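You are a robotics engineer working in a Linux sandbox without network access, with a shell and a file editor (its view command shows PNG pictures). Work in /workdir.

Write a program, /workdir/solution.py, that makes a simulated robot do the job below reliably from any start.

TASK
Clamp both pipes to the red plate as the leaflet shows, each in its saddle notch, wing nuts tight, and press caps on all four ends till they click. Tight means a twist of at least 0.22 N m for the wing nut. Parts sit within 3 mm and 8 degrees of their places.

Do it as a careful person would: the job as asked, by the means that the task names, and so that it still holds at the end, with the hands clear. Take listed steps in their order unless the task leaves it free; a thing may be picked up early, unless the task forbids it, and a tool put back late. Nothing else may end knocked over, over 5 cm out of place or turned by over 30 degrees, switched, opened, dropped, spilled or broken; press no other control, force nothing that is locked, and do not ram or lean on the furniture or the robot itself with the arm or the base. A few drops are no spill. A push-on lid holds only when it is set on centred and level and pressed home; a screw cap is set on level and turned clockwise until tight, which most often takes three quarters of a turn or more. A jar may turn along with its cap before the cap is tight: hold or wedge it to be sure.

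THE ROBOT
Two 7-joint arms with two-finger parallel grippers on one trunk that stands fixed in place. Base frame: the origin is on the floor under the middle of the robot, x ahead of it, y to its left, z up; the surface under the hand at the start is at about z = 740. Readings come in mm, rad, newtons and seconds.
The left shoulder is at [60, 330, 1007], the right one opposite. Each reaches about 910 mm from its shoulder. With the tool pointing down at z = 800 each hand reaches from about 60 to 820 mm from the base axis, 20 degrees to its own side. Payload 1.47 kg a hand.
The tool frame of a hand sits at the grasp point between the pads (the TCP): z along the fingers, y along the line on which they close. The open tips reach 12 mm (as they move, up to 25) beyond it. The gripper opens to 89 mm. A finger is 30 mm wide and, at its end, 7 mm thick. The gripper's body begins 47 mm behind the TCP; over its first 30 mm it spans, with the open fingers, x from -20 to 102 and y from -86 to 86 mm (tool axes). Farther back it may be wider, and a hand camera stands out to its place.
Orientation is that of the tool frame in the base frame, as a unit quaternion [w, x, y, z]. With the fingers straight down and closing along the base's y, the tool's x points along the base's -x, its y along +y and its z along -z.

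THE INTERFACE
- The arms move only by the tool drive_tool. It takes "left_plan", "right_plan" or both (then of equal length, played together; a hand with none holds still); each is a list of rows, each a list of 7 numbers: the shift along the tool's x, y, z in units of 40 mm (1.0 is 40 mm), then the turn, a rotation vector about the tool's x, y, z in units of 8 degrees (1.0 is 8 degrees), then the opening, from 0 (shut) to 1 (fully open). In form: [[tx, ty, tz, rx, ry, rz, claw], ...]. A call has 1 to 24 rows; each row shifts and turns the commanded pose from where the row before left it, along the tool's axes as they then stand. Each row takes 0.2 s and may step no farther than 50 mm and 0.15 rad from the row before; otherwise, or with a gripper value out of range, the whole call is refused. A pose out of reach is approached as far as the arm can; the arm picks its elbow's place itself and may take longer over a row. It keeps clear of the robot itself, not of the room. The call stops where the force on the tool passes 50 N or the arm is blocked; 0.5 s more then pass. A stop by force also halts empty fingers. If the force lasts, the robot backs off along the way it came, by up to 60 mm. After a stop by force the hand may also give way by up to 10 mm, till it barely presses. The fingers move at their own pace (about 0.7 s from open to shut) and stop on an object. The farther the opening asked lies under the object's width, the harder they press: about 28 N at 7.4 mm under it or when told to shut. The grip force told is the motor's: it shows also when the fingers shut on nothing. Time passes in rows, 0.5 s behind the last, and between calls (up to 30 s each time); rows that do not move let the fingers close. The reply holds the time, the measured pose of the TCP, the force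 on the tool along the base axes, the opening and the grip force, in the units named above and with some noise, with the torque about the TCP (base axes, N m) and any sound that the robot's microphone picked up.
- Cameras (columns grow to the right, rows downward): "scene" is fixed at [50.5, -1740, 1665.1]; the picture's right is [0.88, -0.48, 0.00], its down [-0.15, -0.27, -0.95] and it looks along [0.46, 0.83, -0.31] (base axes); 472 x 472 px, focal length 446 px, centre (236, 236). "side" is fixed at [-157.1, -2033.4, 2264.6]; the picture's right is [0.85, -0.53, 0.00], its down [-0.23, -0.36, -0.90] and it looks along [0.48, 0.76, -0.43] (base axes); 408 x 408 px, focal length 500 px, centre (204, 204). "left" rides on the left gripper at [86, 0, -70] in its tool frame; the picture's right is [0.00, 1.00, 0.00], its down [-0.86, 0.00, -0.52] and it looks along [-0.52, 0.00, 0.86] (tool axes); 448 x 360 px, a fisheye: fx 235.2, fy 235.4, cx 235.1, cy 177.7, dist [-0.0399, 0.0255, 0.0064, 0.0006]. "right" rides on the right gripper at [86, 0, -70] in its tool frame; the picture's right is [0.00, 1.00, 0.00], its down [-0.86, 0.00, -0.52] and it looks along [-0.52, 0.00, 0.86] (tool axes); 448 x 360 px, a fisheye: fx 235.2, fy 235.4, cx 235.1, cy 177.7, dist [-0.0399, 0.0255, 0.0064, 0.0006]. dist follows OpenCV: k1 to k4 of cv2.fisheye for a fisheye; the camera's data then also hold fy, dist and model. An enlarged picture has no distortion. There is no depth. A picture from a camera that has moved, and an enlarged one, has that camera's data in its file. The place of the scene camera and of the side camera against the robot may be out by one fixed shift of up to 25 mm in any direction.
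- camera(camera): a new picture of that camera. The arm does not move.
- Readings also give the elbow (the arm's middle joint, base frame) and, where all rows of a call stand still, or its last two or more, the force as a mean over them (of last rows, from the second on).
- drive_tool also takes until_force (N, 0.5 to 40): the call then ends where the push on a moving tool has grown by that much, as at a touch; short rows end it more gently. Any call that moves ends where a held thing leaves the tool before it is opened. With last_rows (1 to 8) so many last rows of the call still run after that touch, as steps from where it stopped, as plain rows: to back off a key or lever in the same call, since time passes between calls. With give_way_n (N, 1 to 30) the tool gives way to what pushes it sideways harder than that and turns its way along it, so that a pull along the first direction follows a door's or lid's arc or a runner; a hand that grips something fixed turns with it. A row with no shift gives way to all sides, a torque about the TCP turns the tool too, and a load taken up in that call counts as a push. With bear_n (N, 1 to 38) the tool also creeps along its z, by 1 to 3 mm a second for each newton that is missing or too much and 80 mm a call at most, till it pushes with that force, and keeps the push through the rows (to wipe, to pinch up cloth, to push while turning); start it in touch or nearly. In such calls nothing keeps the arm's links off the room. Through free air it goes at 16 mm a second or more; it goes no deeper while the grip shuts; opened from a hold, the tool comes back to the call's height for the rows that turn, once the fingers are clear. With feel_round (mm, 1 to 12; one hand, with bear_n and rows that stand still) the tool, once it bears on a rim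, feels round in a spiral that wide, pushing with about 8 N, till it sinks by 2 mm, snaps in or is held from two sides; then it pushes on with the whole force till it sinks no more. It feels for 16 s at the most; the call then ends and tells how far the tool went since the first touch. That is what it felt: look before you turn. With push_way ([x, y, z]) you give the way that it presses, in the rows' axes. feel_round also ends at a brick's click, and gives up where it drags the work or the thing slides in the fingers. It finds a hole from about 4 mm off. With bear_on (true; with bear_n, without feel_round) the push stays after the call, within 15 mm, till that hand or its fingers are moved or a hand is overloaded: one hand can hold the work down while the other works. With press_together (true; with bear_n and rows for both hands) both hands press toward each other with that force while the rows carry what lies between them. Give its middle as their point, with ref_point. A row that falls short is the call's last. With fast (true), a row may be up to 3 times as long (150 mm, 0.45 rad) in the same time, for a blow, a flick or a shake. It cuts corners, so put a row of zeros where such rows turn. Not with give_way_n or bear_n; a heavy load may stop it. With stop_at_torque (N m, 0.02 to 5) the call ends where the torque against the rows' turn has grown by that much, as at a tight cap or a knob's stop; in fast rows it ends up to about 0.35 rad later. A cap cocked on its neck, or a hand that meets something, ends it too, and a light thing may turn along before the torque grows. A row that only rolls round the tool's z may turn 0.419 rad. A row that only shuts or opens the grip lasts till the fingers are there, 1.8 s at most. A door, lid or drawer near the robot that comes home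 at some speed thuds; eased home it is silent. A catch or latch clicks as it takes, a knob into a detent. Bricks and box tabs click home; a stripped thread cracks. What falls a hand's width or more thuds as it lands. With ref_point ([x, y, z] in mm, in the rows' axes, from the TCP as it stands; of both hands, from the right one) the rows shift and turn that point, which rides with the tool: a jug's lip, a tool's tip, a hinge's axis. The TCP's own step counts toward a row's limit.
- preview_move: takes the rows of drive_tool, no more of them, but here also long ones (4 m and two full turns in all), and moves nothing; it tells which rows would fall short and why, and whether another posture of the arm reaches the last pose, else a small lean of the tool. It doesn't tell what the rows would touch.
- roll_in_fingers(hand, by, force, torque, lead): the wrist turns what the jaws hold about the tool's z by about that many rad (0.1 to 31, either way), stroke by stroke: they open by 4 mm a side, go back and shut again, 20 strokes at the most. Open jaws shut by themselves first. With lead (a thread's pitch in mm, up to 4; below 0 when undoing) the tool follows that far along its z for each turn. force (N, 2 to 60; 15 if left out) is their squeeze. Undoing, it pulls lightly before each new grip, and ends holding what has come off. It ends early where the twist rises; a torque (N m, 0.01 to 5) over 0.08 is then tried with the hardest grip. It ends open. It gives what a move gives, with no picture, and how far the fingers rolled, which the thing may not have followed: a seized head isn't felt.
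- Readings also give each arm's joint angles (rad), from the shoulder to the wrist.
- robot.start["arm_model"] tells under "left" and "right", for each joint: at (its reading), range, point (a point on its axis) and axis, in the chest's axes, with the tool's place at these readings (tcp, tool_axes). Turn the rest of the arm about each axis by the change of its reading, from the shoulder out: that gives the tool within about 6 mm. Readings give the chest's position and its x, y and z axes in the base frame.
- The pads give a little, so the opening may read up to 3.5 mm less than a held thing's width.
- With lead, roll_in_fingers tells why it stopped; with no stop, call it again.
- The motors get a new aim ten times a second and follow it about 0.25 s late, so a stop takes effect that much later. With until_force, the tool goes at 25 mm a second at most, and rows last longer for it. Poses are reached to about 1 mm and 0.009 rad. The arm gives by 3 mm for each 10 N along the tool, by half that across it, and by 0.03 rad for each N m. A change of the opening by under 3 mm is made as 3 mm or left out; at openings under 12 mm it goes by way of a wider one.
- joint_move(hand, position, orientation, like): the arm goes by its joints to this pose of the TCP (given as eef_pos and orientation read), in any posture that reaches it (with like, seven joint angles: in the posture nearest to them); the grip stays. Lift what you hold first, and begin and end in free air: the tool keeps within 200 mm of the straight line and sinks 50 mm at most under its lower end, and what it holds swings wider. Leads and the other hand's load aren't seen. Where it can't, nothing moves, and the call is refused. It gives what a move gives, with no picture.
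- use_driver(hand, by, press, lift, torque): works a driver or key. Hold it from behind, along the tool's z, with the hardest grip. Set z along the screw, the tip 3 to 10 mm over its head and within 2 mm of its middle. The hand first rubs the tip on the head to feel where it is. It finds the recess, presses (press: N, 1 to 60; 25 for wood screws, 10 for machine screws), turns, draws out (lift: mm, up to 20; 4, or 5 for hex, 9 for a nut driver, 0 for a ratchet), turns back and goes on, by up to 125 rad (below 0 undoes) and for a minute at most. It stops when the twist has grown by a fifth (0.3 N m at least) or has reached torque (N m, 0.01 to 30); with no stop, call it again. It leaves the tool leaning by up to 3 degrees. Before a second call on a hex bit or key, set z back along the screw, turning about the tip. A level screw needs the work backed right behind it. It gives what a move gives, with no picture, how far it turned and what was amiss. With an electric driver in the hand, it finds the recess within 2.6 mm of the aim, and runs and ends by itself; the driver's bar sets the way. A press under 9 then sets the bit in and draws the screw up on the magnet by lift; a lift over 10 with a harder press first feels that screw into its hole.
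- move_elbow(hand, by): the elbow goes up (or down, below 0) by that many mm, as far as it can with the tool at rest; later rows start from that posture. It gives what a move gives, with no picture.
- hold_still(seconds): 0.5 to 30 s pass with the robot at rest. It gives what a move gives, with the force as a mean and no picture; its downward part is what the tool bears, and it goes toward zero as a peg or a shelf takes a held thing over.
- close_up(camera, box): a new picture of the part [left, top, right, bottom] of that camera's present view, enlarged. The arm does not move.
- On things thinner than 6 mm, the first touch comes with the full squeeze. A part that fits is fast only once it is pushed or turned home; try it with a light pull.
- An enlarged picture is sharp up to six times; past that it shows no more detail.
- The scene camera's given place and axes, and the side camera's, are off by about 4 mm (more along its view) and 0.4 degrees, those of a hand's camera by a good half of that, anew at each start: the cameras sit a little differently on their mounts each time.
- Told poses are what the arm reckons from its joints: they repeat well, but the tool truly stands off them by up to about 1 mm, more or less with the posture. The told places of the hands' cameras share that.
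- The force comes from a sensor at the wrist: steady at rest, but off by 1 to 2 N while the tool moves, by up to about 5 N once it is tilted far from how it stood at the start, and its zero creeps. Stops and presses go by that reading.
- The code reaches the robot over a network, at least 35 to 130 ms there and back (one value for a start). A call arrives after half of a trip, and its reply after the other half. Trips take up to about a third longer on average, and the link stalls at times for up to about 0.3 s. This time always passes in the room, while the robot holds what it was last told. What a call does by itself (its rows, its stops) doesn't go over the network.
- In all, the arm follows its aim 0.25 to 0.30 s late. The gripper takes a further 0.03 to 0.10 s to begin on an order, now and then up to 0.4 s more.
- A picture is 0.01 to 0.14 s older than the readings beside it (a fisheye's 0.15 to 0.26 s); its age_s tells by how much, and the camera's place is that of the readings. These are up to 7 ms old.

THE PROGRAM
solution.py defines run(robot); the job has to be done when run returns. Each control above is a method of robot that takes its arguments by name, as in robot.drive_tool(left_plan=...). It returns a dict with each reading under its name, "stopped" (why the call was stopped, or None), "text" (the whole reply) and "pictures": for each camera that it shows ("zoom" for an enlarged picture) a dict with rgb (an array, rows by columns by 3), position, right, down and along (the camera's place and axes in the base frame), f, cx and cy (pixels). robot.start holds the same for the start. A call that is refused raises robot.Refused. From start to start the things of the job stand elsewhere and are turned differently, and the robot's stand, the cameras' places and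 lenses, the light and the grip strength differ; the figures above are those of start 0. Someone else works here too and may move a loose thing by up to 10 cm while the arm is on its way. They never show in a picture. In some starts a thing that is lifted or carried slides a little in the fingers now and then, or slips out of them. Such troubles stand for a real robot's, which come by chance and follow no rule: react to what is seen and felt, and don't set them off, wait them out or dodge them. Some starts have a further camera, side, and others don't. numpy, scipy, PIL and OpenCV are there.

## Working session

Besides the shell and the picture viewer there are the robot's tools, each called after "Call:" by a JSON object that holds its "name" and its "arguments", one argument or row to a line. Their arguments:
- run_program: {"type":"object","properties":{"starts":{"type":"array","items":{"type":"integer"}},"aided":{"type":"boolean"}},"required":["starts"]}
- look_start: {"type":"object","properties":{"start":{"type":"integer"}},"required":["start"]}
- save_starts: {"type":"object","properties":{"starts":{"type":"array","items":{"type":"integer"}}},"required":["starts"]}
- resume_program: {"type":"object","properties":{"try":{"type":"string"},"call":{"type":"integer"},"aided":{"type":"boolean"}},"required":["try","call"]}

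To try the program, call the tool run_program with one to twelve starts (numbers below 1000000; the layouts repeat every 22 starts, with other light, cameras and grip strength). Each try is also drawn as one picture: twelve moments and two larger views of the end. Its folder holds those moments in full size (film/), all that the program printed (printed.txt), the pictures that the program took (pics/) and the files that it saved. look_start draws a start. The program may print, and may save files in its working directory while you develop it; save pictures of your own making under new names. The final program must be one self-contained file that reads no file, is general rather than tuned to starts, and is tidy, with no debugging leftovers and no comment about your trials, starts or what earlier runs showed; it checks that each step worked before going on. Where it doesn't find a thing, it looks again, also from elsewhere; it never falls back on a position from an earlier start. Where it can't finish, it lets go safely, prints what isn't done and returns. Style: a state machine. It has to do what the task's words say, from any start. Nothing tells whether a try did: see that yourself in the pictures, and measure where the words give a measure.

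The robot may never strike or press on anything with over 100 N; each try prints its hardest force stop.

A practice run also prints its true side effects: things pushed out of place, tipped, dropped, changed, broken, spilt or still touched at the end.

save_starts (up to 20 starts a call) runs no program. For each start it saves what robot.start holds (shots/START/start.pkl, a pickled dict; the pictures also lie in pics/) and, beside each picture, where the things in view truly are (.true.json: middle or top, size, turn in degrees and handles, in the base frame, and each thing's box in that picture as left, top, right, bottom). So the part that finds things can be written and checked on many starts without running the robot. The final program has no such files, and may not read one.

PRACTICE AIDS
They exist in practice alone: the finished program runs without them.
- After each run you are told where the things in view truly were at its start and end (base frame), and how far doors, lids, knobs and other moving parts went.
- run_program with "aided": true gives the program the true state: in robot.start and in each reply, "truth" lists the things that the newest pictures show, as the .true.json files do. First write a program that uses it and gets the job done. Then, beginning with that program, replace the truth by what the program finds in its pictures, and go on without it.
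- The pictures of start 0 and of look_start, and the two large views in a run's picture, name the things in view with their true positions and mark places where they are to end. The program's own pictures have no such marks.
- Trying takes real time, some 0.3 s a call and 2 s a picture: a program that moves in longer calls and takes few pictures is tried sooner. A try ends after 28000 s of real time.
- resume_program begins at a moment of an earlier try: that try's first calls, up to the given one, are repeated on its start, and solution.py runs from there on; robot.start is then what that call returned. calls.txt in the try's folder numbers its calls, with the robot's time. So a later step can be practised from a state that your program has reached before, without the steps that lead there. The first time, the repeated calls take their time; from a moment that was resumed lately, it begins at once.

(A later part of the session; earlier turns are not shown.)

```bash
cd /workdir/src; python3 t10.py 046_start205 046_start206; grep -n "DROP\|seek\|search" ../runs/046_start206/log.txt | head -30; cat f_plan.py
```

```text
046_start205 265 outer pipe left [309, 243, 309] [array([ 543.,  219., 1131.]), array([ 612.,  -75., 1130.]), array([ 311.,  -96., 1131.])]
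046_start205 311 outer pipe left [309, 243, 309] [array([ 345.,  -76., 1131.]), array([ 643.,  -33., 1132.]), array([ 553.,  255., 1130.])]
046_start205 361 outer pipe right [312, 278, 312] [array([ 514., -360., 1130.]), array([ 698.,  -71., 1129.]), array([ 365.,   12., 1130.])]
046_start205 407 outer pipe left [309, 243, 309] [array([ 310.,  -95., 1132.]), array([ 611.,  -75., 1130.]), array([ 543.,  218., 1130.])]
046_start205 459 outer pipe left [309, 243, 309] [array([ 553.,  255., 1131.]), array([ 643.,  -33., 1130.]), array([ 345.,  -76., 1131.])]
046_start205 507 outer pipe right [312, 278, 312] [array([ 366.,   13., 1130.]), array([ 698.,  -71., 1129.]), array([ 515., -360., 1129.])]
046_start205 557 outer pipe left [309, 243, 309] [array([ 543.,  218., 1131.]), array([ 611.,  -76., 1130.]), array([ 311.,  -96., 1131.])]
046_start206 208 inner pipe right [405, 392, 405] [array([ 478., -194., 1125.]), array([ 738., -432., 1125.]), array([ 416., -581., 1125.])]
046_start206 307 inner pipe left [412, 373, 412] [array([ 285.,  -69., 1135.]), array([ 624.,  -68., 1134.]), array([ 517.,  254., 1134.])]
046_start206 356 inner pipe right [405, 405, 405] [array([ 473., -357., 1126.]), array([ 674.,  -53., 1125.]), array([ 315.,    1., 1125.])]
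046_start206 402 inner pipe right [405, 392, 405] [array([ 478., -196., 1127.]), array([ 738., -435., 1126.]), array([ 416., -580., 1126.])]
046_start206 451 inner pipe left [412, 373, 412] [array([ 518.,  253., 1133.]), array([ 625.,  -68., 1131.]), array([ 286.,  -69., 1133.])]
046_start206 497 inner pipe right [405, 405, 405] [array([ 314.,    0., 1126.]), array([ 674.,  -54., 1126.]), array([ 473., -356., 1126.])]
046_start206 546 inner pipe right [405, 392, 405] [array([ 477., -195., 1127.]), array([ 738., -433., 1127.]), array([ 417., -581., 1126.])]
16:[115 t22] search 
40:DROP inner pipe right at [475. -88. 957.] 25/27
48:[206 t42] search 
49:    seek 3
73:[305 t135] search 
74:    seek 0
82:[351 t165] search 
83:    seek 5
91:[400 t195] search 
92:    seek 3
100:[446 t225] search 
101:    seek 0
109:[495 t255] search 
110:    seek 6
118:[541 t285] search 
119:    seek 3


# ---------------------------------------------------------------- choosing grips

# An arm's grip on a part, approached with the fingers slack wider than the part.
Hold = namedtuple('Hold', 'arm grip slack cost')
# The holds to take a part with, the pose to bring it to, and the state that does so.
Move = namedtuple('Move', 'holds goal state')

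STAND_OFF = 36.0
PIPE_TILT = 70 * DEG


def swung_up(hold, pose):
    """Poses that swing the inner pipe's held leg up round the other: so tipped, it does not turn in one hand."""
    side = np.sign(at(hold.grip.tool)[1])
    free_leg = shift(y=-side * INNER.half_span)
    return [pose @ free_leg @ turn(x=angle) @ inv(free_leg)
            for angle in np.linspace(side * 4 * DEG, side * PIPE_TILT - np.arcsin(pose[2, 1]), 9)]


class Planner:
    """The ways to move a loose part toward its place on the plate or, without a place, out of the way.

    margin is the least room that the hand must have where it takes the part.
    """

    def __init__(self, bench, part, place=None, margin=0.8):
        self.bench, self.part, self.kind, self.place, self.margin = bench, part, part.kind, place, margin
        self.obstacles = bench.obstacles(part)
        ready = place is not None and (tilt(part.pose) < UPRIGHT or self.kind in PIPES)
        self.at_once = self.direct(part.pose, place) if ready else []

    def moves(self):
        """All of them, best first; a part under the plate's edge is slid out rather than lifted."""
        pose, kind = self.part.pose, self.kind
        if kind in PIPES and self.place is None:
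            return self.berths()
        slides = (move for grips in (kind.grips(pose) + kind.drags(pose), kind.clasps(pose))
                  for move in itertools.islice(self.slides(self.holds(pose, grips)), 4))
        ways = (slides, self.lifts()) if self.bench.overhung(kind, pose) else (self.lifts(), slides)
        return itertools.chain(*ways)

    def lifts(self):
        pose = self.part.pose
        yield from self.at_once[:6]
        for grips in () if self.kind in PIPES else (self.kind.grips, self.kind.clasps):
            holds = self.holds(pose, grips(pose))
            if tilt(pose) > 8 * DEG:
                yield from itertools.islice(self.tippings(holds), 8)
            yield from itertools.islice(self.relays(holds), 4)

    def room(self, tool, *openings):
        """How near the hand comes to the table or an obstacle."""
        return min(min(clearance(tool, opening, self.obstacles), 7 * (lowest(tool, opening) - self.bench.table + 1))
                   for opening in openings)

    def holds(self, pose, grips):
        """The holds that can be taken on the part in that pose, cheapest first."""
        holds = []
        for grip in sorted(grips, key=lambda grip: grip.cost):
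            tool = pose @ grip.tool
            back = tool @ shift(z=-STAND_OFF)
            approach = [tool @ shift(z=-STAND_OFF / 2), back, raised(back, 30)] if tool[2, 2] > -0.99 else []
            arms = [arm for arm in self.bench.arms if arm.strain(tool) < 1
                    and not (self.kind is OUTER and at(grip.tool)[1] * arm.side < 0)]
            failures = sum(gap(tool, other)[0] < 8 and gap(tool, other)[1] < 15 * DEG for other in self.bench.tried_grips)
            slacks = (14, 7) if grip.width else (0,)
            for slack in slacks if arms and len(holds) < 80 else ():
                room = self.room(tool, grip.width, grip.width + slack)
                if room > self.margin and all(self.room(pose, grip.width + slack) > self.margin for pose in approach):
                    cost = grip.cost + max(0, 6 - room) + (slacks[0] - slack) / 3 + 5 * failures
                    holds += [Hold(arm, grip, slack, cost + 3 * arm.strain(tool) + 3 * (not self.part.seen_by(arm)))
                              for arm in arms]
        return sorted(holds, key=lambda hold: hold.cost)

    def cost(self, hold, goal, least_room):
        """What it costs to bring the part to the goal with that hold; infinite where it cannot be done."""
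        tool, width = goal @ hold.grip.tool, hold.grip.width
        if hold.arm.strain(tool) > 1 or self.room(tool, width, width + 8) < least_room:
            return np.inf
        return hold.cost + 3 * hold.arm.strain(tool)

    def direct(self, pose, place):
        """The ways from that pose straight to a place, best first.

        The outer pipe takes both hands, and a saddle or cover that is on its stud already is only turned.
        """
        def cost(hold, goal):
            poses = [goal] + [swung_up(hold, end)[-1] for end in (pose, goal) if self.kind is INNER]
            return max(self.cost(hold, each, 0.2) for each in poses)

        ways = sorted(((cost(hold, goal), hold, goal) for hold in self.holds(pose, self.kind.grips(pose))
                       for goal in self.kind.seats(hold.arm.plate @ place)), key=lambda way: way[0])
        state = {INNER: 'lay_pipe', OUTER: 'lay_pipe', NUT: 'start_nut', CAP: 'start_cap'}.get(self.kind, 'slip_on')
        moves = [Move([hold], goal, state) for total, hold, goal in ways if total < np.inf]
        if state == 'slip_on' and gap(pose, self.bench.plate @ place)[0] < 5:
            return [move._replace(state='slide') for move in moves if gap(pose, move.goal)[1] < 110 * DEG]
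        if self.kind is OUTER:
            lefts, rights = ([move for move in moves if move.holds[0].arm is arm][:2] for arm in self.bench.arms)
            return [Move(left.holds + right.holds, left.goal, state) for left in lefts for right in rights]
        return moves

    def berths(self):
        """Ways to lay a pipe aside on the table."""
        tree = cKDTree(self.obstacles[:, :2])
        for spot in sorted(grid((-160, -20), (-420, 420), 11 - PLATE_HEIGHT, 20), key=lambda spot: norm(spot + (110, 0, 0))):
            if tree.query(carry(self.bench.plate @ shift(*spot), self.kind.cloud[::3])[:, :2])[0].min() > 18:
                yield from self.direct(self.part.pose, shift(*spot))[:2]

    def landing(self, hold, spot, tool):
        """The pose in which the part, or the fingertips just below it, touch down at the spot, with the tool turned as given."""
        pose = tool @ inv(hold.grip.tool)
        bottom = self.kind.underside(pose) - np.clip(self.kind.underside(pose) - lowest(tool, hold.grip.width), 0, 3)
        return shift(*(spot - (*self.kind.middle(pose)[:2], bottom))) @ pose

    def tippings(self, holds):
        """Ways to lean the hand over so that the part falls onto its foot or, if it is upside down, onto its side."""
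        ways, spots = [], self.bench.free_spots(self.part, 45)
        for hold, lean in itertools.product(holds, np.arange(-15, 66, 5) * DEG):
            tool = upright((0, 0, 0), np.pi) @ turn(y=lean)
            pose = self.landing(hold, np.zeros(3), tool)
            slant = tilt(self.kind.righted(pose))
            if lowest(pose @ hold.grip.tool, hold.grip.width) > 1:
                if slant < UPRIGHT:
                    ways.append((hold.cost + slant / (5 * DEG), hold, tool))
                elif tilt(self.part.pose) > 107 * DEG and abs(slant - 96 * DEG) < 20 * DEG:
                    ways.append((hold.cost + 20 + abs(slant - 96 * DEG) / (3 * DEG), hold, tool))
        for _, hold, tool in distinct(sorted(ways, key=lambda way: way[0]), lambda a, b: a[1].arm is b[1].arm):
            shoulder = hold.arm.shoulder
            near = [spot for spot in spots if 380 < norm(spot[:2] - shoulder) < 640]
            for spot in sorted(near, key=lambda spot: norm(spot[:2] - (430, 0)))[:160:2]:
                goals = (self.landing(hold, spot, turn(z=bearing(spot[:2] - shoulder) + swing * DEG) @ tool)
                         for swing in (45, -45, 70, -70))
                yield from itertools.islice((Move([hold], goal, 'set_down') for goal in goals
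                                             if self.cost(hold, goal, 10) < np.inf), 1)

    def relays(self, holds):
        """Ways to a free spot; a part that stands there must be able to go straight on to its place."""
        bench, onward = self.bench, self.place is not None and tilt(self.part.pose) < UPRIGHT
        spots = sorted(bench.free_spots(self.part, 50), key=lambda spot: norm(spot[:2] - (400, 0)))[:60:2]
        if onward and self.kind is not CAP and not any(over_plate(bench.plate, part.middle) for part in bench.loose):
            spots.insert(0, carry(bench.plate, (-45, 0, 0)))
        for hold, spot, yaw in itertools.product(holds[:3], spots, (np.pi, np.pi / 2, -np.pi / 2)):
            tool = self.part.pose @ hold.grip.tool
            goal = self.landing(hold, spot, turn(z=yaw - heading(tool)) @ tool)
            if self.cost(hold, goal, 2) < np.inf and (not onward or self.direct(self.kind.settled(goal), self.place)):
                yield Move([hold], goal, 'set_down')

    def slides(self, holds):
        """Ways to slide the part over the table: a pipe to where it can be taken to its place, others into the open."""
        def handy(goal):
            if self.kind in PIPES:
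                return not self.bench.overhung(self.kind, goal) and self.direct(goal, self.place)
            return room(goal) > 20 and self.kind.middle(goal)[0] > at(self.bench.plate)[0] + FRONT

        def room(goal):
            return tree.query(carry(goal, self.kind.cloud[::3]))[0].min()

        pose, tree = self.part.pose, cKDTree(self.obstacles)
        if self.kind not in PIPES and self.kind.underside(pose) > self.bench.table + 4:
            return
        least = min(8, room(pose) - 1)
        ways = np.array([(x, y, 0, 0, 0, -share * heading(pose))
                         for x in range(-90, 61, 15) for y in range(-120, 121, 15) for share in {0, self.kind in PIPES}])
        for hold, way in itertools.product(holds[:2], sorted(ways, key=lambda way: norm(way * (1.5, 1, 0, 0, 0, 100)))):
            poses = [nudge(pose, way * share) for share in np.linspace(0, 1 + 12 / max(norm(way), 1), 7)[1:]]
            if (all(room(each) > least for each in poses) and self.cost(hold, poses[-1], 3) < np.inf
                    and all(self.cost(hold, each, self.margin - 0.8) < np.inf for each in poses)
                    and handy(nudge(pose, way)) and handy(poses[-1])):
                yield Move([hold], poses[-1], 'slide' if hold.grip.width else 'drag')

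    def within_joint_limits(self, move):
        """Whether the arm gets through the move from the posture that it is in."""
        hold, ends = move.holds[0], (self.part.pose, move.goal)
        if self.kind is INNER and move.state == 'lay_pipe':
            between = [swung_up(hold, pose)[-1] for pose in ends]
        else:
            between = [at_height(pose, self.bench.table + 100) for pose in ends]
        return hold.arm.reaches(*(pose @ hold.grip.tool for pose in (raised(ends[0], 100), ends[0], *between, ends[1])))
```

```bash
cd /workdir/src; cat e_bench.py
```

```text
# ---------------------------------------------------------------- the bench

TABLE_TINT = (0.9, 1.0, 1.06)
TRAVEL_HEIGHT = 125.0
FRONT = -190.0      # how far before the plate's middle a part may be put
LEAFLET_CLOUD = grid((0, 150), (-212, 212), 0, 6) @ [[1, 0, 260 / 150], [0, 1, 0], [0, 0, 1]]


def find_plate(view):
    """A rough pose of the plate from the red patch in the view; its size tells its height."""
    level = 766.0
    for _ in range(2):
        plan = Plan(view, level, (350, -350), (850, 350), 2.0)
        patch = plan.largest(plan.mask('red') > 0.5)[:, :2].astype(np.float32)
        if len(patch) < 5000:
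            return None
        middle, sides, angle = cv2.minAreaRect(patch)
        scale = 270.2 / max(sides)
        eye = at(view.pose)
        centre = eye + (np.r_[middle, level] - eye) * scale
        level = centre[2]
    if abs(min(sides) * scale - 177) > 10:
        return None
    return shift(*centre) @ turn(z=(angle * DEG + np.pi / 4) % (np.pi / 2) - np.pi / 4)


def find_leaflet(view):
    """The pose of the middle of the leaflet's foot, from the white margin along it."""
    margin = [Shape('paper', [block((0, 15), (-212, 212), (0,))])]
    score, foot = recognise(view, 'paper', carry(view.arm.plate, (150, 0, 0)), np.array([110, 250]), margin,
                            shift(z=view.arm.table), np.arange(-16, 17, 2) * DEG, 3.0)
    return foot if score > 0.15 else None


def calibrate(arm, plate, height):
    """Measure the plate and the camera's true seat on the hand, from pictures of the plate and the fingers."""
    views = []
    for twist in (130, 45, -45, -130):
        point = carry(plate, (-20, 0, height))
        arm.move(arm.within_reach(upright(point, arm.easy_yaw(point) + arm.side * twist * DEG)))
        views.append(arm.zoom(corners(PLATE, plate)))
    plate, _ = fit(PLATE, views[:1], plate, (10, 10, 10, 1e-6, 1e-6, 0.05), (12, 6, 3))
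    arm.move(upright(carry(plate, (-60, arm.side * 330, 175)), np.pi))
    sightings = list(itertools.product(views, PLATE))
    for opening in (60, 25):
        arm.grip(opening)
        arm.rest()
        fingers = finger_shape(arm.opening)
        sightings.append((arm.zoom(carry(arm.aim, fingers.corners[fingers.corners[:, 2] > -5]), 12), fingers))

    def unpack(x):
        return MOUNT @ shift(*x[:3]) @ turn(*x[3:6]), nudge(plate, np.r_[x[6:9], 0, 0, x[9]])

    def placing(x):
        mount, pose = unpack(x)
        return [inv(mount) if shape.colour == 'dark' else inv(view.tool @ mount) @ pose for view, shape in sightings]

    x, support = align(sightings, placing, (4, 4, 6, 0.01, 0.01, 0.01, 10, 10, 10, 0.03), (8, 5, 3, 2, 1.2, 1))
    if support < 0.45:
        raise Trouble('the pictures of the plate and the fingers do not agree')
    arm.mount, arm.plate = unpack(x)


def off_sight(view, point, others):
    """How near the line of sight through the point passes to the nearest of the others."""
    eye = at(view.pose)
    return np.linalg.norm(np.cross(others - eye, (point - eye) / norm(point - eye)), axis=1).min()


class Bench:
    """What is known to lie on the table, and the ways over it."""

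    def __init__(self, robot):
        self.arms = self.left, self.right = Arm(robot, 'left'), Arm(robot, 'right')
        self.leaflet = None
        self.rack = np.zeros((0, 3))
        self.loose = []
        self.mounted = []
        self.tried_grips = []

    @property
    def plate(self):
        return self.left.plate

    @property
    def table(self):
        return self.left.table

    def assembly(self):
        return np.vstack([carry(self.plate, PLATE_CLOUD), self.leaflet] + [part.cloud for part in self.mounted])

    def obstacles(self, besides=None):
        return np.vstack([self.assembly(), self.rack] + [part.cloud for part in self.loose if part is not besides])

    def parts(self, kind):
        return [part for part in self.loose if part.kind is kind]

    def wanted(self, kind):
        """How many parts of the kind are not yet mounted."""
        return sum(step.kind is kind for step in STEPS) - sum(part.kind is kind for part in self.mounted)

    def in_the_way(self, part):
        """Whether the part has to be moved while it can still be gripped."""
        room = cKDTree(carry(self.plate, FINISHED_CLOUD)[:, :2]).query(part.middle[:2])[0]
        return room < {NUT: 60 if tilt(part.pose) > UPRIGHT else 38, COVER: 42, UPPER: 42}.get(part.kind, 0)

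    def blockers(self, step):
        """The loose parts of other kinds that lie on the step's place."""
        cloud = carry(self.plate @ step.place, step.kind.cloud)
        tree, bottom = cKDTree(cloud[:, :2]), cloud[:, 2].min()
        return [part for part in self.loose if part.kind is not step.kind and
                ((tree.query(part.cloud[:, :2])[0] < 12) & (part.cloud[:, 2] > bottom + 2)).any()]

    def overhung(self, kind, pose):
        """Whether a part in that pose reaches under the plate."""
        cloud = carry(pose, kind.cloud)
        return (over_plate(self.plate, cloud, 2) & (cloud[:, 2] < self.table + 15)).any()

    def exposed(self):
        """The mounted parts that are still free to shift or to turn on their studs."""
        kinds = [part.kind for part in self.mounted]
        if UPPER not in kinds:
            return self.mounted[:]
        return [part for part in self.mounted if part.kind is COVER
                and not any(nut.kind is NUT and norm(nut.middle - part.middle) < 30 for nut in self.mounted)]

    def neighbours(self, parts):
        """The small loose parts that lie close to any of the parts, nearest first."""
        tree = cKDTree(np.vstack([part.cloud for part in parts]))
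        room = {other: tree.query(other.cloud)[0].min() for other in self.loose
                if other not in parts and other.kind not in PIPES}
        return sorted((other for other in room if room[other] < 30), key=room.get)

    def nearest_arm(self, point):
        return self.left if point[1] > 0 else self.right

    def free_spots(self, besides, room):
        """Points of the table with so much room round them, now and when the job is done."""
        spots = carry(self.plate, grid((FRONT, 60), (-480, 480), -PLATE_HEIGHT, 20))
        taken = [self.obstacles(besides), carry(self.plate, FINISHED_CLOUD)]
        taken += [carry(pipe.pose, grid((0, 140), (-65, 65), 0, 20)) for pipe in self.parts(INNER) + self.parts(OUTER)]
        return spots[cKDTree(np.vstack(taken)[:, :2]).query(spots[:, :2])[0] > room]

    def acquaint(self, arm, height):
        """Let the arm find the plate and calibrate its camera."""
        for x, y, z in ((600, 110, 1070), (540, 0, 1040), (650, 220, 1060)):
            arm.move(arm.within_reach(upright((x, arm.side * y, z), np.pi)), opening=FULL_OPENING)
            view = arm.look()
            plan = Plan(view, 740, (400, -300), (700, 300), 4.0)
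            arm.grey = np.float32(np.median(plan.redraw(view.rgb)[plan.valid & (plan.mask('red') < 0.1)], axis=0) / TABLE_TINT)
            view.layers.clear()
            plate = find_plate(view)
            if plate is not None:
                calibrate(arm, plate, height)
                return self.touch_plate(arm)
        raise Trouble('the plate was not found')

    def touch_plate(self, arm):
        """The fingertips tell the plate's height more exactly than the camera, whose seat is set right by it."""
        tool = upright(carry(arm.plate, (-45, 0, tip_reach(0))), np.pi)
        arm.move(at_height(tool, at(arm.aim)[2]), raised(tool, 30), opening=0)
        arm.move(raised(tool, 6), step=10)
        error = at(arm.touch_down(12))[2] - at(tool)[2]
        dev_note('plate touch', error)
        if abs(error) < 3:
            arm.plate, arm.mount = raised(arm.plate, error), raised(arm.mount, -error)
        arm.move(raised(tool, 150))

    def locate_leaflet(self, arm):
        for x, y in ((-30, 0), (-60, 80), (0, -80)):
            point = carry(arm.plate, (x, y, 310))
            arm.move(arm.within_reach(upright(point, arm.easy_yaw(point) - arm.side * 130 * DEG)), opening=FULL_OPENING)
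            foot = find_leaflet(arm.look())
            if foot is not None:
                self.leaflet = carry(foot, LEAFLET_CLOUD)
                return
        raise Trouble('the leaflet was not found')

    def travel(self, arm, goal, load=None, opening=None):
        """Take the hand, and the points of its load, to the goal: over all parts and round the leaflet."""
        hang = 0 if load is None else max(at(pose)[2] - carry(pose, load)[:, 2].min() - 30 for pose in (arm.aim, goal))
        height = max(self.table + TRAVEL_HEIGHT + max(hang, 0), min(at(arm.aim)[2], at(goal)[2]))
        up, over = (at_height(pose, max(height, at(pose)[2])) for pose in (arm.aim, goal))
        poses, paper = arm.between(up, over, 12), cKDTree(self.leaflet)
        near = any(clearance(pose, FULL_OPENING, self.leaflet) < 12
                   or load is not None and paper.query(carry(pose, load))[0].min() < 15 for pose in poses)
        front = self.leaflet[:, 0].min() - 90
        way = [up] + [shift(x=min(0, front - at(pose)[0])) @ pose for pose in (up, over) if near] + [over]
        if load is None:
            arm.move(*way, goal, opening=opening)
        else:
            poses = arm.path(way, 20, up)
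            points = np.r_[load, wireframe([block(*box.T) for box in hand_boxes(arm.opening)])]
            heights = ndimage.maximum_filter1d(self.least_heights(poses, points), 3)
            heights[-1] = max(heights[-1], at(goal)[2])
            arm.move(*map(at_height, poses, heights), goal, step=22)

    def least_heights(self, poses, points):
        """How low each tool pose may lie for the points to clear everything; a load kept low cannot fall far."""
        def cells(points):
            return tuple(np.clip((points[:, :2] + (0, 1000)) / 4, 0, 499).astype(int).T)

        things = self.obstacles()
        unboxed = [part.cloud[:, 2].max() for part in self.loose if part.kind is not CAP]
        tops = np.full((500, 500), min(max(unboxed, default=self.table), self.table + 25))
        np.maximum.at(tops, cells(things), things[:, 2])
        tops = ndimage.maximum_filter(tops, 9) + 10
        return np.array([at(pose)[2] + (tops[cells(carry(pose, points))] - carry(pose, points)[:, 2]).max() for pose in poses])

    def park(self, arm):
        """Go as far toward home as the arm's posture allows, and the rest of the way by the joints."""
        if not arm.parked:
            high = at_height(arm.aim, max(at(arm.aim)[2], self.table + 180))
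            goals = (arm.home, shift(at(arm.home)[0] - at(high)[0]) @ high)
            with contextlib.suppress(Trouble):
                self.travel(arm, next((goal for goal in goals if arm.reaches(high, goal)), high))
            arm.unwind()

    def retire(self, arm):
        """Open the hand, draw it back from wherever it is, and park it."""
        if not arm.parked:
            arm.grip(arm.opening + 8)
            back = arm.aim @ shift(z=-30)
            arm.follow(arm.path([back, at_height(back, max(at(back)[2], self.table + 180))], 20))
            arm.aim = arm.measured()
            self.park(arm)

    def call(self, arm):
        """Make room for the arm."""
        self.park(self.right if arm is self.left else self.left)

    def hover(self, arm, goal):
        """Bring the open hand as near to the goal as its reach and the leaflet allow."""
        self.call(arm)
        goal = arm.within_reach(goal)
        while clearance(goal, FULL_OPENING, self.leaflet) < 15:
            goal = shift(-10) @ goal
        if not arm.parked and not arm.reaches(goal):
            self.park(arm)
        self.travel(arm, goal, opening=FULL_OPENING)

    def overlook(self, arm, point, height):
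        """Bring the camera to that height over the point, with the hand on the robot's side of it."""
        self.hover(arm, upright((point[0] - at(MOUNT)[0], point[1], self.table + height + at(MOUNT)[2]), np.pi))

    def circle(self, arm, point, span):
        """Pictures from three sides of all that lies within span of the point."""
        sighted, views = carry(MOUNT, (0, 0, np.clip(2.3 * span, 215, 420))), []
        for twist in np.copysign(115 * DEG, arm.twist(arm.aim)) * np.array([1, 0, -1]):
            self.hover(arm, upright(point, arm.easy_yaw(point) + twist) @ shift(*-sighted))
            views.append(arm.zoom([point], span))
        return views

    def find(self, arm, kind, near, guesses):
        """A part that lies anyhow near the point, or None. The guesses are poses to be tried first."""
        known = self.lookalike_edges(kind.shapes[0].colour)

        def rough_poses():
            yield from guesses
            yield from kind.seek(self.circle(arm, near, kind.radius + 115), near, known, close=False)

        for guess in itertools.islice(distinct(rough_poses(), lambda a, b: norm(kind.middle(a) - kind.middle(b)) < 20), 3):
            middle = kind.middle(guess)
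            views = self.circle(arm, middle, kind.radius + 25)
            poses = distinct([guess] + kind.seek(views, middle, known, close=True),
                             lambda a, b: gap(a, b)[0] < 8 and gap(a, b)[1] < 25 * DEG)
            fits = [kind.measure(views, pose) for pose in itertools.islice(poses, 8)]
            dev_note('fits', *[f'{support:.2f}' for _, support in fits])
            for pose, support in sorted(fits, key=lambda entry: -entry[1])[:1]:
                part = Part(kind, pose, view=views[1])
                if support > 0.45 and self.believable(part, views):
                    return part
        return None

    def believable(self, part, views):
        """Whether each of the part's marks shows well in some view, and it is neither a known part nor a drawing."""
        others = [other.middle for other in self.loose + self.mounted if other.kind not in PIPES]
        return (all(norm(other - part.middle) > 6 for other in others)
                and cKDTree(self.leaflet).query(part.middle)[0] > 12
                and any(part.kind.right_colour(view, part.pose) for view in views)
                and all(max(agreement([mark], view, part.pose, 1) for view in views) > 0.5 for mark in part.kind.marks))

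    def lookalike_edges(self, colour):
        """Points on the known things that show edges in that colour."""
        points = [self.leaflet, self.rack] + [carry(self.plate, PLATE_EDGES)] * (colour == 'any')
        return np.vstack(points + [wireframe(shape.moved(part.pose).solids) for part in self.loose + self.mounted
                                   for shape in part.kind.shapes if colour in ('any', shape.colour)])

    def survey(self, turn_number):
        """Look the whole table over; each turn does so from other places."""
        x, y = at(self.plate)[:2] + ((0, 0), (-40, 50), (30, -50))[turn_number % 3]
        for arm in sorted(self.arms, key=lambda arm: arm.parked):
            for ahead, aside in ((140, 130), (-40, 110), (-40, 370), (140, 370)):
                self.overlook(arm, (x + ahead, y + arm.side * aside), 335)
                self.notice(arm.look())
        if not len(self.rack):
            self.rack = np.vstack([self.rack] + [carry(at_height(part.pose, self.table), grid((-31, 31), (-31, 31), 6.5, 5))
                                                 for part in self.parts(CAP) + self.parts(COVER)])

    def notice(self, view, kinds=KINDS, close=False):
        """Add the parts that show in the view; a close view overrules earlier sightings and drops the doubtful ones."""
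        eye = at(view.pose)
        reach = 1.3 * (eye[2] - self.table)
        plan = Plan(view, self.table + 10, np.maximum(eye[:2] - reach, (230, -720)), eye[:2] + (reach / 3, reach), 1.5)
        for part in self.loose[:] if close else ():
            if norm((eye - part.middle)[:2]) < 0.6 * reach and view.shows(carry(part.pose, part.kind.telling), 8).all():
                part.distance = np.inf
                if part.doubtful:
                    self.loose.remove(part)
        for kind in filter(self.wanted, kinds):
            for score, pose in sorted(kind.spot(plan), key=lambda entry: -entry[0]):
                hidden = not view.shows(carry(pose, kind.telling), 8).all()
                part = Part(kind, pose, score, norm(eye - at(pose)) + 300 * hidden)
                same = [other for other in self.loose if norm(other.middle - part.middle)
                        < (kind.spacing if other.kind is kind else min(kind.spacing, other.kind.spacing, 25))]
                if (all(type(other.kind) is type(kind) and part.distance < other.distance - 5 for other in same)
                        and off_sight(view, part.middle, self.lookalikes(kind)) > 14):
                    self.loose = [other for other in self.loose if other not in same] + [part]
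        others = cKDTree(self.lookalikes(NUT))
        self.loose = [part for part in self.loose if part.kind is not NUT or others.query(part.middle)[0] > 20]
        for kind in kinds:
            surplus = sorted(self.parts(kind), key=lambda part: -part.score)[self.wanted(kind):]
            self.loose = [part for part in self.loose if not (part in surplus and part.doubtful)]

    def lookalikes(self, kind):
        """Points on things that might be mistaken for a loose part of that kind."""
        points = [self.leaflet] + [carry(self.plate @ stud, block((0,), (0,), range(0, 50, 7))) for stud in STUDS]
        points += [part.middle for part in self.mounted]
        if kind is NUT:
            points += [part.middle + ring(14, -8, 8) for part in self.parts(CAP)]
        if kind in (NUT, CAP):
            points += [part.kind.hexagons(part.pose) for part in self.loose + self.mounted if part.kind in PIPES]
            points += [part.kind.hexagons(part.pose @ shift(CAP_HOME)) for part in self.mounted if part.kind in PIPES]
        return np.vstack(points)
```

```bash
cd /workdir/src; cat g_job.py
```

```text
# ---------------------------------------------------------------- the job

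# The doubt in a part's shift and turn; for a held part, the third figure is along the line of sight.
ON_ITS_STUD = (1, 1, 4, 1e-6, 1e-6, 0.3)
ON_ITS_SEAT = (1, 1, 0.3, 1e-6, 1e-6, 0.3)
LEVEL_AND_STRAIGHT = (2, 2, 0.1, 1e-6, 1e-6, 1e-6)
HELD_FAST = (2, 0.3, 0.05, 1e-6, 1e-6, 1e-6)
SLIPPED = (5, 0.5, 2, 0.01, 0.1, 0.01)

WOUND_UP, SWUNG_BACK, MOST_TWIST = 125 * DEG, 70 * DEG, 160 * DEG       # twists of the wrist
TIGHT = 0.5         # N m
PATIENCE = 30       # how often one step may be planned anew
MOST_REDONE = 8     # how many finished steps may be taken again


class Job:
    """The state machine. Each state is a method that returns the name of the next one."""

    def __init__(self, robot):
        self.bench = Bench(robot)
        self.steps = [CLEAR_THE_WAY] + STEPS
        self.skipped = []
        self.effort = self.troubles = self.surveys = self.strokes = self.redone = 0
        self.traces = {kind: [] for kind in KINDS}      # where parts went missing
        self.arm = self.bench.left
        self.part = None        # the part that is being worked on
        self.move = None        # what is being done with it
        self.held = None        # its pose in the tool's frame, while it is in the fingers
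        self.width = 0.0        # the opening read when it was taken
        self.sought = None      # the kind of part that has gone missing
        self.clicked = False    # whether the cap of this step has clicked
        self.shaken = False     # whether there was trouble since the mounted parts were last seen

    def run(self):
        state = 'set_up'
        while state != 'end':
            state = self.advance(state)
        for kind, place in self.skipped + self.steps:
            if kind:
                print(f'Not done: the {kind.name} at y = {at(place)[1]:.0f} mm on the plate')

    def advance(self, state):
        self.effort += state in ('set_up', 'choose', 'recover')
        try:
            return getattr(self, state)()
        except Exception as trouble:
            print(f'{state}: {trouble}')
            dev_trace(trouble)
            self.troubles += 1
            if state == 'set_up':
                return state if self.effort < 4 else 'end'
            return 'recover' if state != 'finish' and self.effort < PATIENCE + 5 else 'end'

    @property
    def place(self):
        """Where the part of the present step belongs, as the working arm reckons."""
        return self.arm.plate @ self.steps[0].place

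    def missing(self, kind):
        return len(self.bench.parts(kind)) < sum(step.kind is kind for step in self.steps)

    # ---- finding and taking a part

    def set_up(self):
        bench, height = self.bench, 160 + 15 * self.effort
        for arm in bench.arms:
            arm.unwind()
        bench.acquaint(bench.left, height)
        bench.left.move(bench.left.home)
        bench.left.unwind()
        bench.acquaint(bench.right, height)
        bench.locate_leaflet(bench.right)
        for traces in self.traces.values():
            traces += [carry(bench.plate, (-80, y, 0)) for y in (-90, 90)]
        return 'survey'

    def survey(self):
        self.surveys += 1
        self.bench.survey(self.surveys - 1)
        return 'survey' if self.surveys == 1 and any(map(self.missing, KINDS)) else 'choose'

    def choose(self):
        """Pick the next part and what to do with it; what lies on its place or hems it in is moved first."""
        bench, self.part = self.bench, None
        if not self.steps:
            return 'finish'
        if self.effort > PATIENCE:
            return 'give_up'
        if self.shaken and bench.exposed() and self.redone < MOST_REDONE:
            return 'review'
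        kind, place = self.steps[0]
        parts = bench.blockers(self.steps[0]) if kind else list(filter(bench.in_the_way, bench.loose))
        if not parts and not kind:
            return 'next_step'
        parts, place = (parts, None) if parts else (bench.parts(kind), place)
        if not parts:
            raise Trouble(f'no {kind.name} was found')
        target = at(bench.plate if place is None else bench.plate @ place)
        for margin in (0.8, -1.5):
            planners = [Planner(bench, part, place, margin) for part in parts]
            planners.sort(key=lambda each: (not each.part.view, not each.at_once, norm(each.part.middle - target)))
            clearers = (Planner(bench, part, None, margin) for part in bench.neighbours(parts))
            for state in filter(None, map(self.adopt, itertools.chain(planners, clearers))):
                return state
        self.part = parts[0]
        raise Trouble(f'no grip on the {self.part.kind.name} was found')

    def adopt(self, planner):
        """Settle on the planner's best move that the arm can make. Returns the state that begins it, or None."""
        part = self.part = planner.part
        self.arm = self.bench.nearest_arm(part.middle)
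        for move in planner.moves():
            self.move, self.arm = move, move.holds[0].arm
            if not part.seen_by(self.arm) or self.arm.parked:
                return 'inspect'
            if planner.within_joint_limits(move):
                return 'drag' if move.state == 'drag' else 'take'
        return None if part.view else 'inspect'

    def inspect(self):
        """Measure the part from close above, with the arm that is to take it."""
        bench, arm, part, kind = self.bench, self.arm, self.part, self.part.kind
        bench.overlook(arm, part.middle + (kind.view_ahead, 0, 0), kind.view_height + max(0, at(part.pose)[2] - bench.table - 20))
        guesses, spotted = [arm.plate @ inv((part.view.arm if part.view else arm).plate) @ part.pose], bool(part.view)
        bench.loose.remove(part)
        if not part.view:
            bench.notice(arm.look(), close=True)
            nearby = [other for other in bench.parts(kind) if norm(other.middle - part.middle) < 25]
            if nearby:
                part = self.part = min(nearby, key=lambda other: norm(other.middle - self.part.middle))
                guesses, spotted = kind.variants(part.pose), True
                bench.loose.remove(part)
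        view = arm.zoom(corners(kind.marks, part.pose))
        fits = [fit(kind.marks, [view], pose, ON_A_LEVEL) for pose in guesses]
        pose, support = max(fits, key=lambda entry: entry[1])
        dev_note('inspect', kind.name, spotted, *[entry[1] for entry in fits])
        level = support > 0.66 and not (kind in PIPES and not part.view and bench.overhung(kind, pose))
        likely = spotted or support > 0.4
        found = Part(kind, pose, view=view) if level else likely and bench.find(arm, kind, part.middle, [part.pose])
        if found:
            bench.loose.append(found)
        elif self.missing(kind):
            raise Trouble(f'the {kind.name} is not where it was')
        return 'choose'

    def take(self):
        bench, part, kind = self.bench, self.part, self.part.kind
        bench.call(self.arm)
        for arm, grip, slack, _ in self.move.holds:
            bench.travel(arm, part.pose @ grip.tool @ shift(z=-STAND_OFF), opening=grip.width + slack)
            if arm is self.arm and not self.look_again():
                return 'choose'
            tool = arm.plate @ inv(self.arm.plate) @ part.pose @ grip.tool
            arm.move(tool @ shift(z=-24))
            met = arm.feel(24 * tool[:3, 2], 7, 4) > 2
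            doubt = 12 if tilt(part.pose) > UPRIGHT else 0
            if not met:
                arm.grip(max(0.0, grip.width - 12 - doubt))
            if met or not arm.holds(grip.width, doubt):
                bench.tried_grips.append(tool)
                raise Trouble(f'the fingers met something on their way to the {kind.name}' if met else
                              f'the fingers closed to {arm.opening:.0f} mm and do not hold the {kind.name}')
        self.arm.partner = self.move.holds[1].arm if len(self.move.holds) > 1 else None
        self.held, self.width = inv(self.arm.aim) @ part.pose, self.arm.opening
        bench.loose.remove(part)
        if self.move.state not in ('lay_pipe', 'slide'):
            self.arm.move(self.arm.aim @ shift(z=-20), step=10)
        return self.move.state

    def look_again(self):
        """With the fingers just before the part, a second view fixes its pose. Returns whether the plan stands."""
        part, kind = self.part, self.part.kind
        view = self.arm.zoom(corners(kind.marks, part.pose))
        pose, _ = fit(kind.marks, [part.view, view], part.pose, (3, 3, 2, 1e-6, 1e-6, 0.1), (3, 1.5, 1))
        dev_note('again', kind.name, pose, part.pose, agreement(kind.marks, view, pose, 1), agreement(kind.marks, part.view, pose, 1))
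        if agreement(kind.marks, view, pose, 1) < 0.45 or gap(pose, part.pose)[0] > 4:
            raise Trouble(f'the {kind.name} no longer lies as it was seen')
        wrong_way = kind is CAP and not CAP.right_way_round(view, pose)
        part.pose = pose @ turn(z=np.pi * wrong_way)
        return not wrong_way

    def drag(self):
        """Press on the part with the shut fingertips and draw it into the open; a nut may roll onto its foot."""
        arm, part = self.arm, self.part
        self.bench.call(arm)
        tool = part.pose @ self.move.holds[0].grip.tool
        self.bench.tried_grips.append(tool)
        self.bench.travel(arm, raised(tool, 30), opening=0)
        arm.move(raised(tool, 5), step=10)
        arm.touch_down(10)
        arm.press(4)
        arm.follow(arm.path([self.move.goal @ inv(part.pose) @ arm.aim], 3), bear_n=4)
        arm.aim = arm.measured()
        arm.move(raised(arm.aim, 45), step=15)
        part.pose, part.view = self.move.goal, None
        return 'choose'

    # ---- with a part in the fingers

    def holders(self):
        return [hold.arm for hold in self.move.holds if hold.arm.holds(self.width, 8 * (self.part.kind is NUT))]

    def bring(self, pose):
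        """Carry the part to a pose in free air."""
        self.bench.travel(self.arm, pose @ inv(self.held), carry(self.held, self.part.kind.cloud[::10]))
        if len(self.holders()) < len(self.move.holds):
            raise Trouble(f'the {self.part.kind.name} has slipped out of the fingers')

    def examine(self):
        """See how the part sits in the fingers; it may have slid or turned between the pads."""
        arm, kind = self.arm, self.part.kind
        view = arm.zoom(corners(kind.marks, arm.aim @ self.held))
        if view.shows(corners(kind.marks, view.tool @ self.held), 0).mean() < 0.4:
            return
        x, _, z = kind.middle(self.held) - at(arm.mount)
        pads = shift(z=18) @ turn(y=np.arctan2(x, z))
        marks = [shape.moved(inv(pads) @ self.held) for shape in kind.marks]
        for slack, reaches, most, enough in ((HELD_FAST, (2, 1, 1), 1.5, 0.6), (SLIPPED, (7, 4, 2, 1, 1), 12, 0.45)):
            moved, support = fit(marks, [view], view.tool @ pads, slack, reaches, view.tool @ pads)
            distance, angle = gap(moved, view.tool @ pads)
            dev_note('held', kind.name, inv(view.tool) @ moved, pads, support)
            if support > enough and distance < most and angle < 10 * DEG:
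                self.held = inv(view.tool) @ moved @ inv(pads) @ self.held
                return
        if kind not in PIPES:
            raise Trouble(f'the {kind.name} has turned in the fingers')

    def put(self, *poses, step=10.0):
        self.arm.move(*(pose @ inv(self.held) for pose in poses), step=step)

    def height_over(self, pose):
        return at(self.arm.aim @ self.held)[2] - at(pose)[2]

    def let_go(self, pose):
        """Open the fingers and draw them up, leaving the part in that pose."""
        arms = [hold.arm for hold in self.move.holds]
        self.part.pose, self.part.view, self.held, self.arm.partner = pose, None, None, None
        for arm in arms:
            arm.grip(arm.opening + 9)
        for arm in arms:
            arm.move(raised(arm.aim, 45), step=15)

    def leave(self, pose):
        """Let go of the part; unless it is in its place now, it stays among the loose ones."""
        self.let_go(pose)
        if self.part.kind is self.steps[0].kind and self.part.kind.sits(pose, self.place):
            return 'check'
        self.bench.loose.append(self.part)
        return 'choose'

    def set_down(self):
        arm, kind = self.arm, self.part.kind
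        self.bring(raised(self.move.goal, 16))
        if not arm.feel((0, 0, -12), 6, 3):
            arm.feel((0, 0, -8), 2.5, 1)
        state = self.leave(kind.settled(self.move.goal))
        if tilt(arm.aim @ DOWN) > 40 * DEG:
            self.bench.park(arm)
        return state

    def slide(self):
        """Shift the part over the table, or turn it on its stud."""
        arm, goal = self.arm, self.move.goal
        if not arm.follow(arm.path([raised(goal, 1.5) @ inv(self.held)], 5), until_force=15):
            raise Trouble(f'the {self.part.kind.name} does not slide freely')
        self.put(goal)
        return self.leave(goal)

    def slip_on(self):
        """Lower a saddle or a cover over its stud."""
        arm, goal = self.arm, self.move.goal
        height = STUD_TOP - at(self.steps[0].place)[2]
        self.bring(raised(goal, height + 10))
        self.examine()
        self.put(raised(goal, height + 2))
        if arm.feel((0, 0, -9), 4, 1) > 2:
            arm.press(10, feel_round=3)
        arm.feel((0, 0, -self.height_over(goal) - 3), 9, 4)
        dev_note('seat', self.height_over(goal), arm.reading('contact_force'))
        if self.height_over(goal) > 5.5:
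            raise Trouble(f'the {self.part.kind.name} sticks {self.height_over(goal):.0f} mm above its seat')
        self.let_go(goal)
        return 'check'

    def lay_pipe(self):
        """Both hands carry the outer pipe level; one hand carries the inner pipe tipped and folds it down."""
        arm, hold, goal = self.arm, self.move.holds[0], self.move.goal
        if gap(arm.aim @ self.held, goal)[0] < 6:
            self.put(raised(arm.aim @ self.held, 3), raised(goal, 3))
        elif arm.partner:
            self.bring(raised(goal, 50))
            self.examine()
            self.put(raised(goal, 12))
        else:
            if tilt(arm.aim @ self.held) < PIPE_TILT - 8 * DEG:
                self.put(*(raised(pose, 2) for pose in swung_up(hold, arm.aim @ self.held)))
            self.bring(raised(swung_up(hold, goal)[-1], 45))
            self.examine()
            self.put(*(raised(pose, 1) for pose in swung_up(hold, goal)[::-1]), raised(goal, 5))
        arm.feel((0, 0, -self.height_over(goal) - 4), 7, 2)
        dev_note('seat', self.height_over(goal))
        return self.leave(goal)

    # ---- the wing nuts

    def start_nut(self):
        """Set the nut on its stud and turn it on as far as the wrist goes."""
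        arm, goal = self.arm, self.move.goal
        goal = goal @ turn(z=WOUND_UP - arm.twist(goal @ inv(self.held)))
        self.bring(raised(goal, 12))
        self.examine()
        self.put(raised(goal, 2))
        if arm.feel((0, 0, -11), 3, 1) > 6:
            arm.press(8, feel_round=3)
        if self.height_over(goal) > -1.5:
            raise Trouble('the wing nut does not go onto its stud')
        held, self.held, self.strokes = self.held, None, 0
        axis = shift(*at(arm.aim @ held))
        arm.follow([axis @ turn(z=-angle) @ inv(axis) @ arm.aim for angle in np.linspace(0, 2 * WOUND_UP, 36)], bear_n=4)
        arm.aim = arm.measured()
        self.part.pose = arm.aim @ held
        return 'screw'

    def wings_grip(self, twist):
        """The tool's pose on the wings with the wrist's twist nearest to the one given."""
        return min((self.part.pose @ grip.tool for grip in NUT.flats(5.5)),
                   key=lambda tool: abs(self.arm.twist(tool) - twist))

    def reach_nut(self):
        """Go back to a nut that sits on its stud."""
        self.part.pose, self.strokes = NUT.settled(self.part.pose), 0
        self.bench.hover(self.arm, raised(self.wings_grip(SWUNG_BACK), 20))
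        return 'screw'

    def grip_wings(self, twist):
        """Let go of the nut, measure it, swing back and grip its wings. Returns its height over the cover plate."""
        arm, nut = self.arm, self.part
        arm.grip(50)
        guess = shift(*at(self.place)[:2], at(nut.pose)[2]) @ turn(z=heading(nut.pose))
        nut.pose, support = fit(NUT.marks, [arm.zoom(corners(NUT.marks, guess))], guess, ON_ITS_STUD)
        self.strokes += 1
        if self.strokes < 3 or at(nut.pose)[2] - at(self.place)[2] < 1.2: dev_note('stroke', self.strokes, at(nut.pose)[2] - at(self.place)[2], support, nut.pose, guess)
        if support < 0.4 or self.strokes > 30:
            raise Trouble('the wing nut does not run down its stud')
        tool = self.wings_grip(twist)
        arm.roll(arm.twist(arm.aim) - arm.twist(tool))
        arm.move(tool)
        arm.grip(0)
        return at(nut.pose)[2] - at(self.place)[2]

    def turn_nut(self, angle, **options):
        """Turn it clockwise by the angle, or as far as the wrist goes. Returns whether there was no stop."""
        arm, start = self.arm, self.arm.aim
        free = arm.roll(np.clip(angle, arm.twist(start) - MOST_TWIST, arm.twist(start) + MOST_TWIST), **options)
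        if 'bear_n' in options:
            arm.aim = arm.measured()
        self.part.pose = arm.aim @ inv(start) @ self.part.pose
        return free

    def screw(self):
        """Half a turn; the first ones bear down on the nut, and the last ones are slow."""
        height = self.grip_wings(SWUNG_BACK)
        bearing_down = {'bear_n': 4} if height > 7.9 else {}
        if self.turn_nut(np.pi, step=0.41 if height > 2.2 else 0.14, stop_at_torque=0.3, **bearing_down):
            return 'screw'
        if height > 2.5:
            raise Trouble(f'the wing nut binds {height:.0f} mm above the cover plate')
        return 'tighten'

    def tighten(self):
        """With a fresh grip, turn on in small steps until the twist is well over what is asked."""
        arm, before = self.arm, 0.0
        self.grip_wings(SWUNG_BACK / 2)
        for _ in range(15):
            self.turn_nut(4 * DEG, step=0.04)
            torque = arm.reading('ft_torque')[2]
            dev_note(torque, arm.opening)
            if torque > TIGHT and before < TIGHT / 2 + 0.05 and self.effort < PATIENCE - 8:
                return 'loosen'
            if torque > (TIGHT if arm.opening < 7 else TIGHT / 1.5):
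                arm.grip(34)
                arm.move(raised(arm.aim, 45), step=15)
                return 'check'
            before = torque
        return 'screw'

    def loosen(self):
        """A nut that stops dead before the twist has built up does not clamp yet: run it up and down again."""
        self.effort, self.strokes = self.effort + 8, 0
        for _ in range(5):
            self.grip_wings(-SWUNG_BACK)
            self.turn_nut(-np.pi, step=0.2)
        return 'screw'

    # ---- the caps

    def start_cap(self):
        """Push the cap onto the end of its pipe; a picture of the hexagon and a touch on its top give the line."""
        arm, hexagon = self.arm, self.move.goal @ shift(-CAP_HOME)
        before = shift(CAP_HOME - 21)
        self.bring(hexagon @ before)
        self.examine()
        seen, support = fit([HEXAGON], [arm.zoom(corners([HEXAGON], hexagon))], hexagon, LEVEL_AND_STRAIGHT, (3, 1.5, 1))
        dev_note('hexagon', seen, hexagon, support)
        if support > 0.5:
            hexagon = seen
        self.put(raised(hexagon @ before, CAP_ON_TOP + 5), raised(hexagon, CAP_ON_TOP + 5))
        hexagon = at_height(hexagon, at(arm.touch_down(11) @ self.held)[2] - CAP_ON_TOP)
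        dev_note('touch', hexagon, seen)
        self.put(raised(hexagon, CAP_ON_TOP + 5), raised(hexagon @ before, CAP_ON_TOP + 5), hexagon @ before)
        goal = hexagon @ shift(CAP_HOME)
        _, short = arm.shove(goal @ inv(self.held), goal[:3, 0], 14, 1)
        self.clicked = arm.snapped
        if short > 4.5 and not self.clicked:
            self.put(hexagon @ before)
            raise Trouble('the cap does not go onto the pipe')
        self.let_go(goal)
        return 'press_cap'

    def press_cap(self):
        """Push the cap home from behind with the shut fingers, until it clicks."""
        arm, cap = self.arm, shift(*at(self.part.pose)) @ turn(z=heading(self.place))
        for depth in (7, 10, 4):
            if not self.clicked:
                tool = min((cap @ grasp((-25, 0, 0), yaw, 0, depth).tool for yaw in (np.pi, 0)), key=arm.strain)
                behind = shift(*-12 * cap[:3, 0]) @ tool
                self.bench.travel(arm, behind, opening=0)
                hardest, _ = arm.shove(tool, cap[:3, 0], 42, 6)
                self.clicked = arm.snapped
                arm.move(behind, step=5)
                if hardest < 5 and not self.clicked:
                    raise Trouble('the cap is no longer on the pipe')
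        if not self.clicked:
            raise Trouble('the cap does not click')
        self.part.pose = cap
        return 'check'

    # ---- checking, and what follows on trouble

    def check(self):
        arm, part, kind = self.arm, self.part, self.part.kind
        self.bench.overlook(arm, part.middle + (kind.view_ahead, 0, 0), kind.view_height + 40)
        view = arm.zoom(corners(kind.marks, part.pose))
        pose, support = fit(kind.marks, [view], part.pose, ON_A_LEVEL)
        dev_note('check', kind.name, pose, self.place, support)
        leeway = (5, 3, 4) if kind in (CAP, *PIPES) else (3, 3, 4)
        if support < 0.3 or not kind.sits(pose, self.place, leeway) or not kind.right_colour(view, pose):
            raise Trouble(f'the {kind.name} is not in its place')
        if kind in PIPES and np.abs(kind.hexagons(inv(self.place) @ pose)[:, 0]).max() > 2.4 and self.effort < PATIENCE / 2:
            self.bench.loose.append(Part(kind, pose, view=view))
            return 'choose'
        return 'next_step'

    def next_step(self):
        step = self.steps.pop(0)
        if step.kind:
            self.part.step = step
            self.bench.mounted.append(self.part)
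        self.shaken = self.troubles > 0
        self.part, self.clicked, self.effort, self.troubles = None, False, 0, 0
        return 'choose'

    def review(self):
        """Trouble may have knocked a mounted part out of its place; it is then mounted again, with the pipes on it."""
        bench, arm, knocked = self.bench, self.arm, []
        bench.overlook(arm, carry(bench.plate, (-30, 0, 0)), 290)
        for part in bench.exposed():
            kind, place = part.kind, arm.plate @ part.step.place
            view = arm.zoom(corners(kind.marks, place), 25)
            yaws, slack = ([0], ON_A_LEVEL) if kind in PIPES else (range(-90, 90, 12), ON_ITS_SEAT)
            pose, support = max((fit(kind.marks, [view], place @ turn(z=yaw * DEG), slack) for yaw in yaws),
                                key=lambda entry: entry[1] + 0.1 * kind.sits(entry[0], place))
            dev_note('review', kind.name, pose, place, support)
            seen = support > 0.3
            if seen and not kind.sits(pose, place, (4, 3, 5)) or kind in PIPES and (knocked or not seen):
                print(f'review: the {kind.name} has to be mounted again')
                knocked.append(part.step)
                bench.mounted.remove(part)
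                bench.loose += [Part(kind, pose, view=view)] * seen
                self.traces[kind].append(part.middle)
        self.steps[:0] = knocked
        self.shaken, self.troubles, self.redone = False, self.troubles + len(knocked), self.redone + len(knocked)
        return 'choose'

    def recover(self):
        """Put down what is still in the fingers, draw both hands back, and find out how things lie."""
        bench, part, self.shaken = self.bench, self.part, True
        if self.held is not None:
            holders = self.holders()
            if len(holders) == len(self.move.holds) and self.move.state not in ('set_down', 'slide') and self.move.goal is not part.pose:
                back = Move(self.move.holds, part.pose, 'lay_pipe' if part.kind in PIPES else 'set_down')
                self.move = back if part.kind in PIPES else next(Planner(bench, part).relays(back.holds), back)
                return self.move.state
            part.pose, self.held = self.arm.aim @ self.held, None
            if len(holders) < 2:
                self.arm.partner = None
            for arm in holders[:1]:
                arm.feel((0, 0, min(-1, bench.table + 2 - lowest(arm.aim, arm.opening))), 6, 4)
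        self.arm.partner = None
        for arm in bench.arms:
            bench.retire(arm)
        self.sought, self.part = part.kind if part else self.steps[0].kind if self.steps else None, None
        if part:
            bench.loose = [other for other in bench.loose if other is not part]
            self.traces[part.kind].append(part.middle)
        if self.effort > PATIENCE:
            return 'choose'
        return 'search' if part or self.sought and self.troubles > 1 else 'survey'

    def search(self):
        """Look for a missing part round where it was: first as it would lie on a level, then anyhow, then everywhere."""
        bench, kind, traces = self.bench, self.sought, self.traces[self.sought]
        traces.insert(0, traces.pop())
        near = np.r_[traces[0][:2], bench.table + 30]
        self.arm = bench.nearest_arm(near)
        in_place = kind is self.steps[0].kind and norm((kind.middle(self.place) - near)[:2]) < 50
        if self.troubles % 2 and not in_place:
            bench.overlook(self.arm, near + (90, 0, 0), 335)
            bench.notice(self.arm.look(), [kind])
            if not self.missing(kind):
                return 'choose'
        self.part = bench.find(self.arm, kind, near, [self.place] if in_place else [])
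        if self.part is None:
            return 'survey'
        dev_note('found', kind.name, self.part.pose)
        leeway = {NUT: (4, 4, 17), CAP: (16, 4, 4)}.get(kind, (3, 3, 4))
        if kind is self.steps[0].kind and kind.sits(self.part.pose, self.place, leeway):
            return {NUT: 'reach_nut', CAP: 'press_cap'}.get(kind, 'check')
        bench.loose.append(self.part)
        return 'choose'

    def give_up(self):
        """The job goes on without a cap, but not without any other part."""
        self.skipped.append(self.steps.pop(0))
        self.clicked, self.effort = False, 0
        return 'choose' if self.skipped[-1].kind in (None, CAP) else 'finish'

    def finish(self):
        """Draw the hands back and look once more at the nuts and caps, which show whether the rest has stayed."""
        bench, arm = self.bench, self.bench.left
        for each in bench.arms:
            bench.retire(each)
        bench.overlook(arm, carry(bench.plate, (20, 0, 0)), 335)
        view = arm.zoom(carry(bench.plate, FINISHED_CLOUD))
        for part in bench.mounted:
            if part.kind in (NUT, CAP):
                pose, support = fit(part.kind.marks, [view], part.pose, ON_A_LEVEL)
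                dev_note('final', part.kind.name, pose, part.pose, support)
                if support < 0.2 or gap(pose, part.pose)[0] > 5:
                    print(f'Not done: a {part.kind.name} no longer shows in its place')
        return 'end'


def run(robot):
    Job(robot).run()
```

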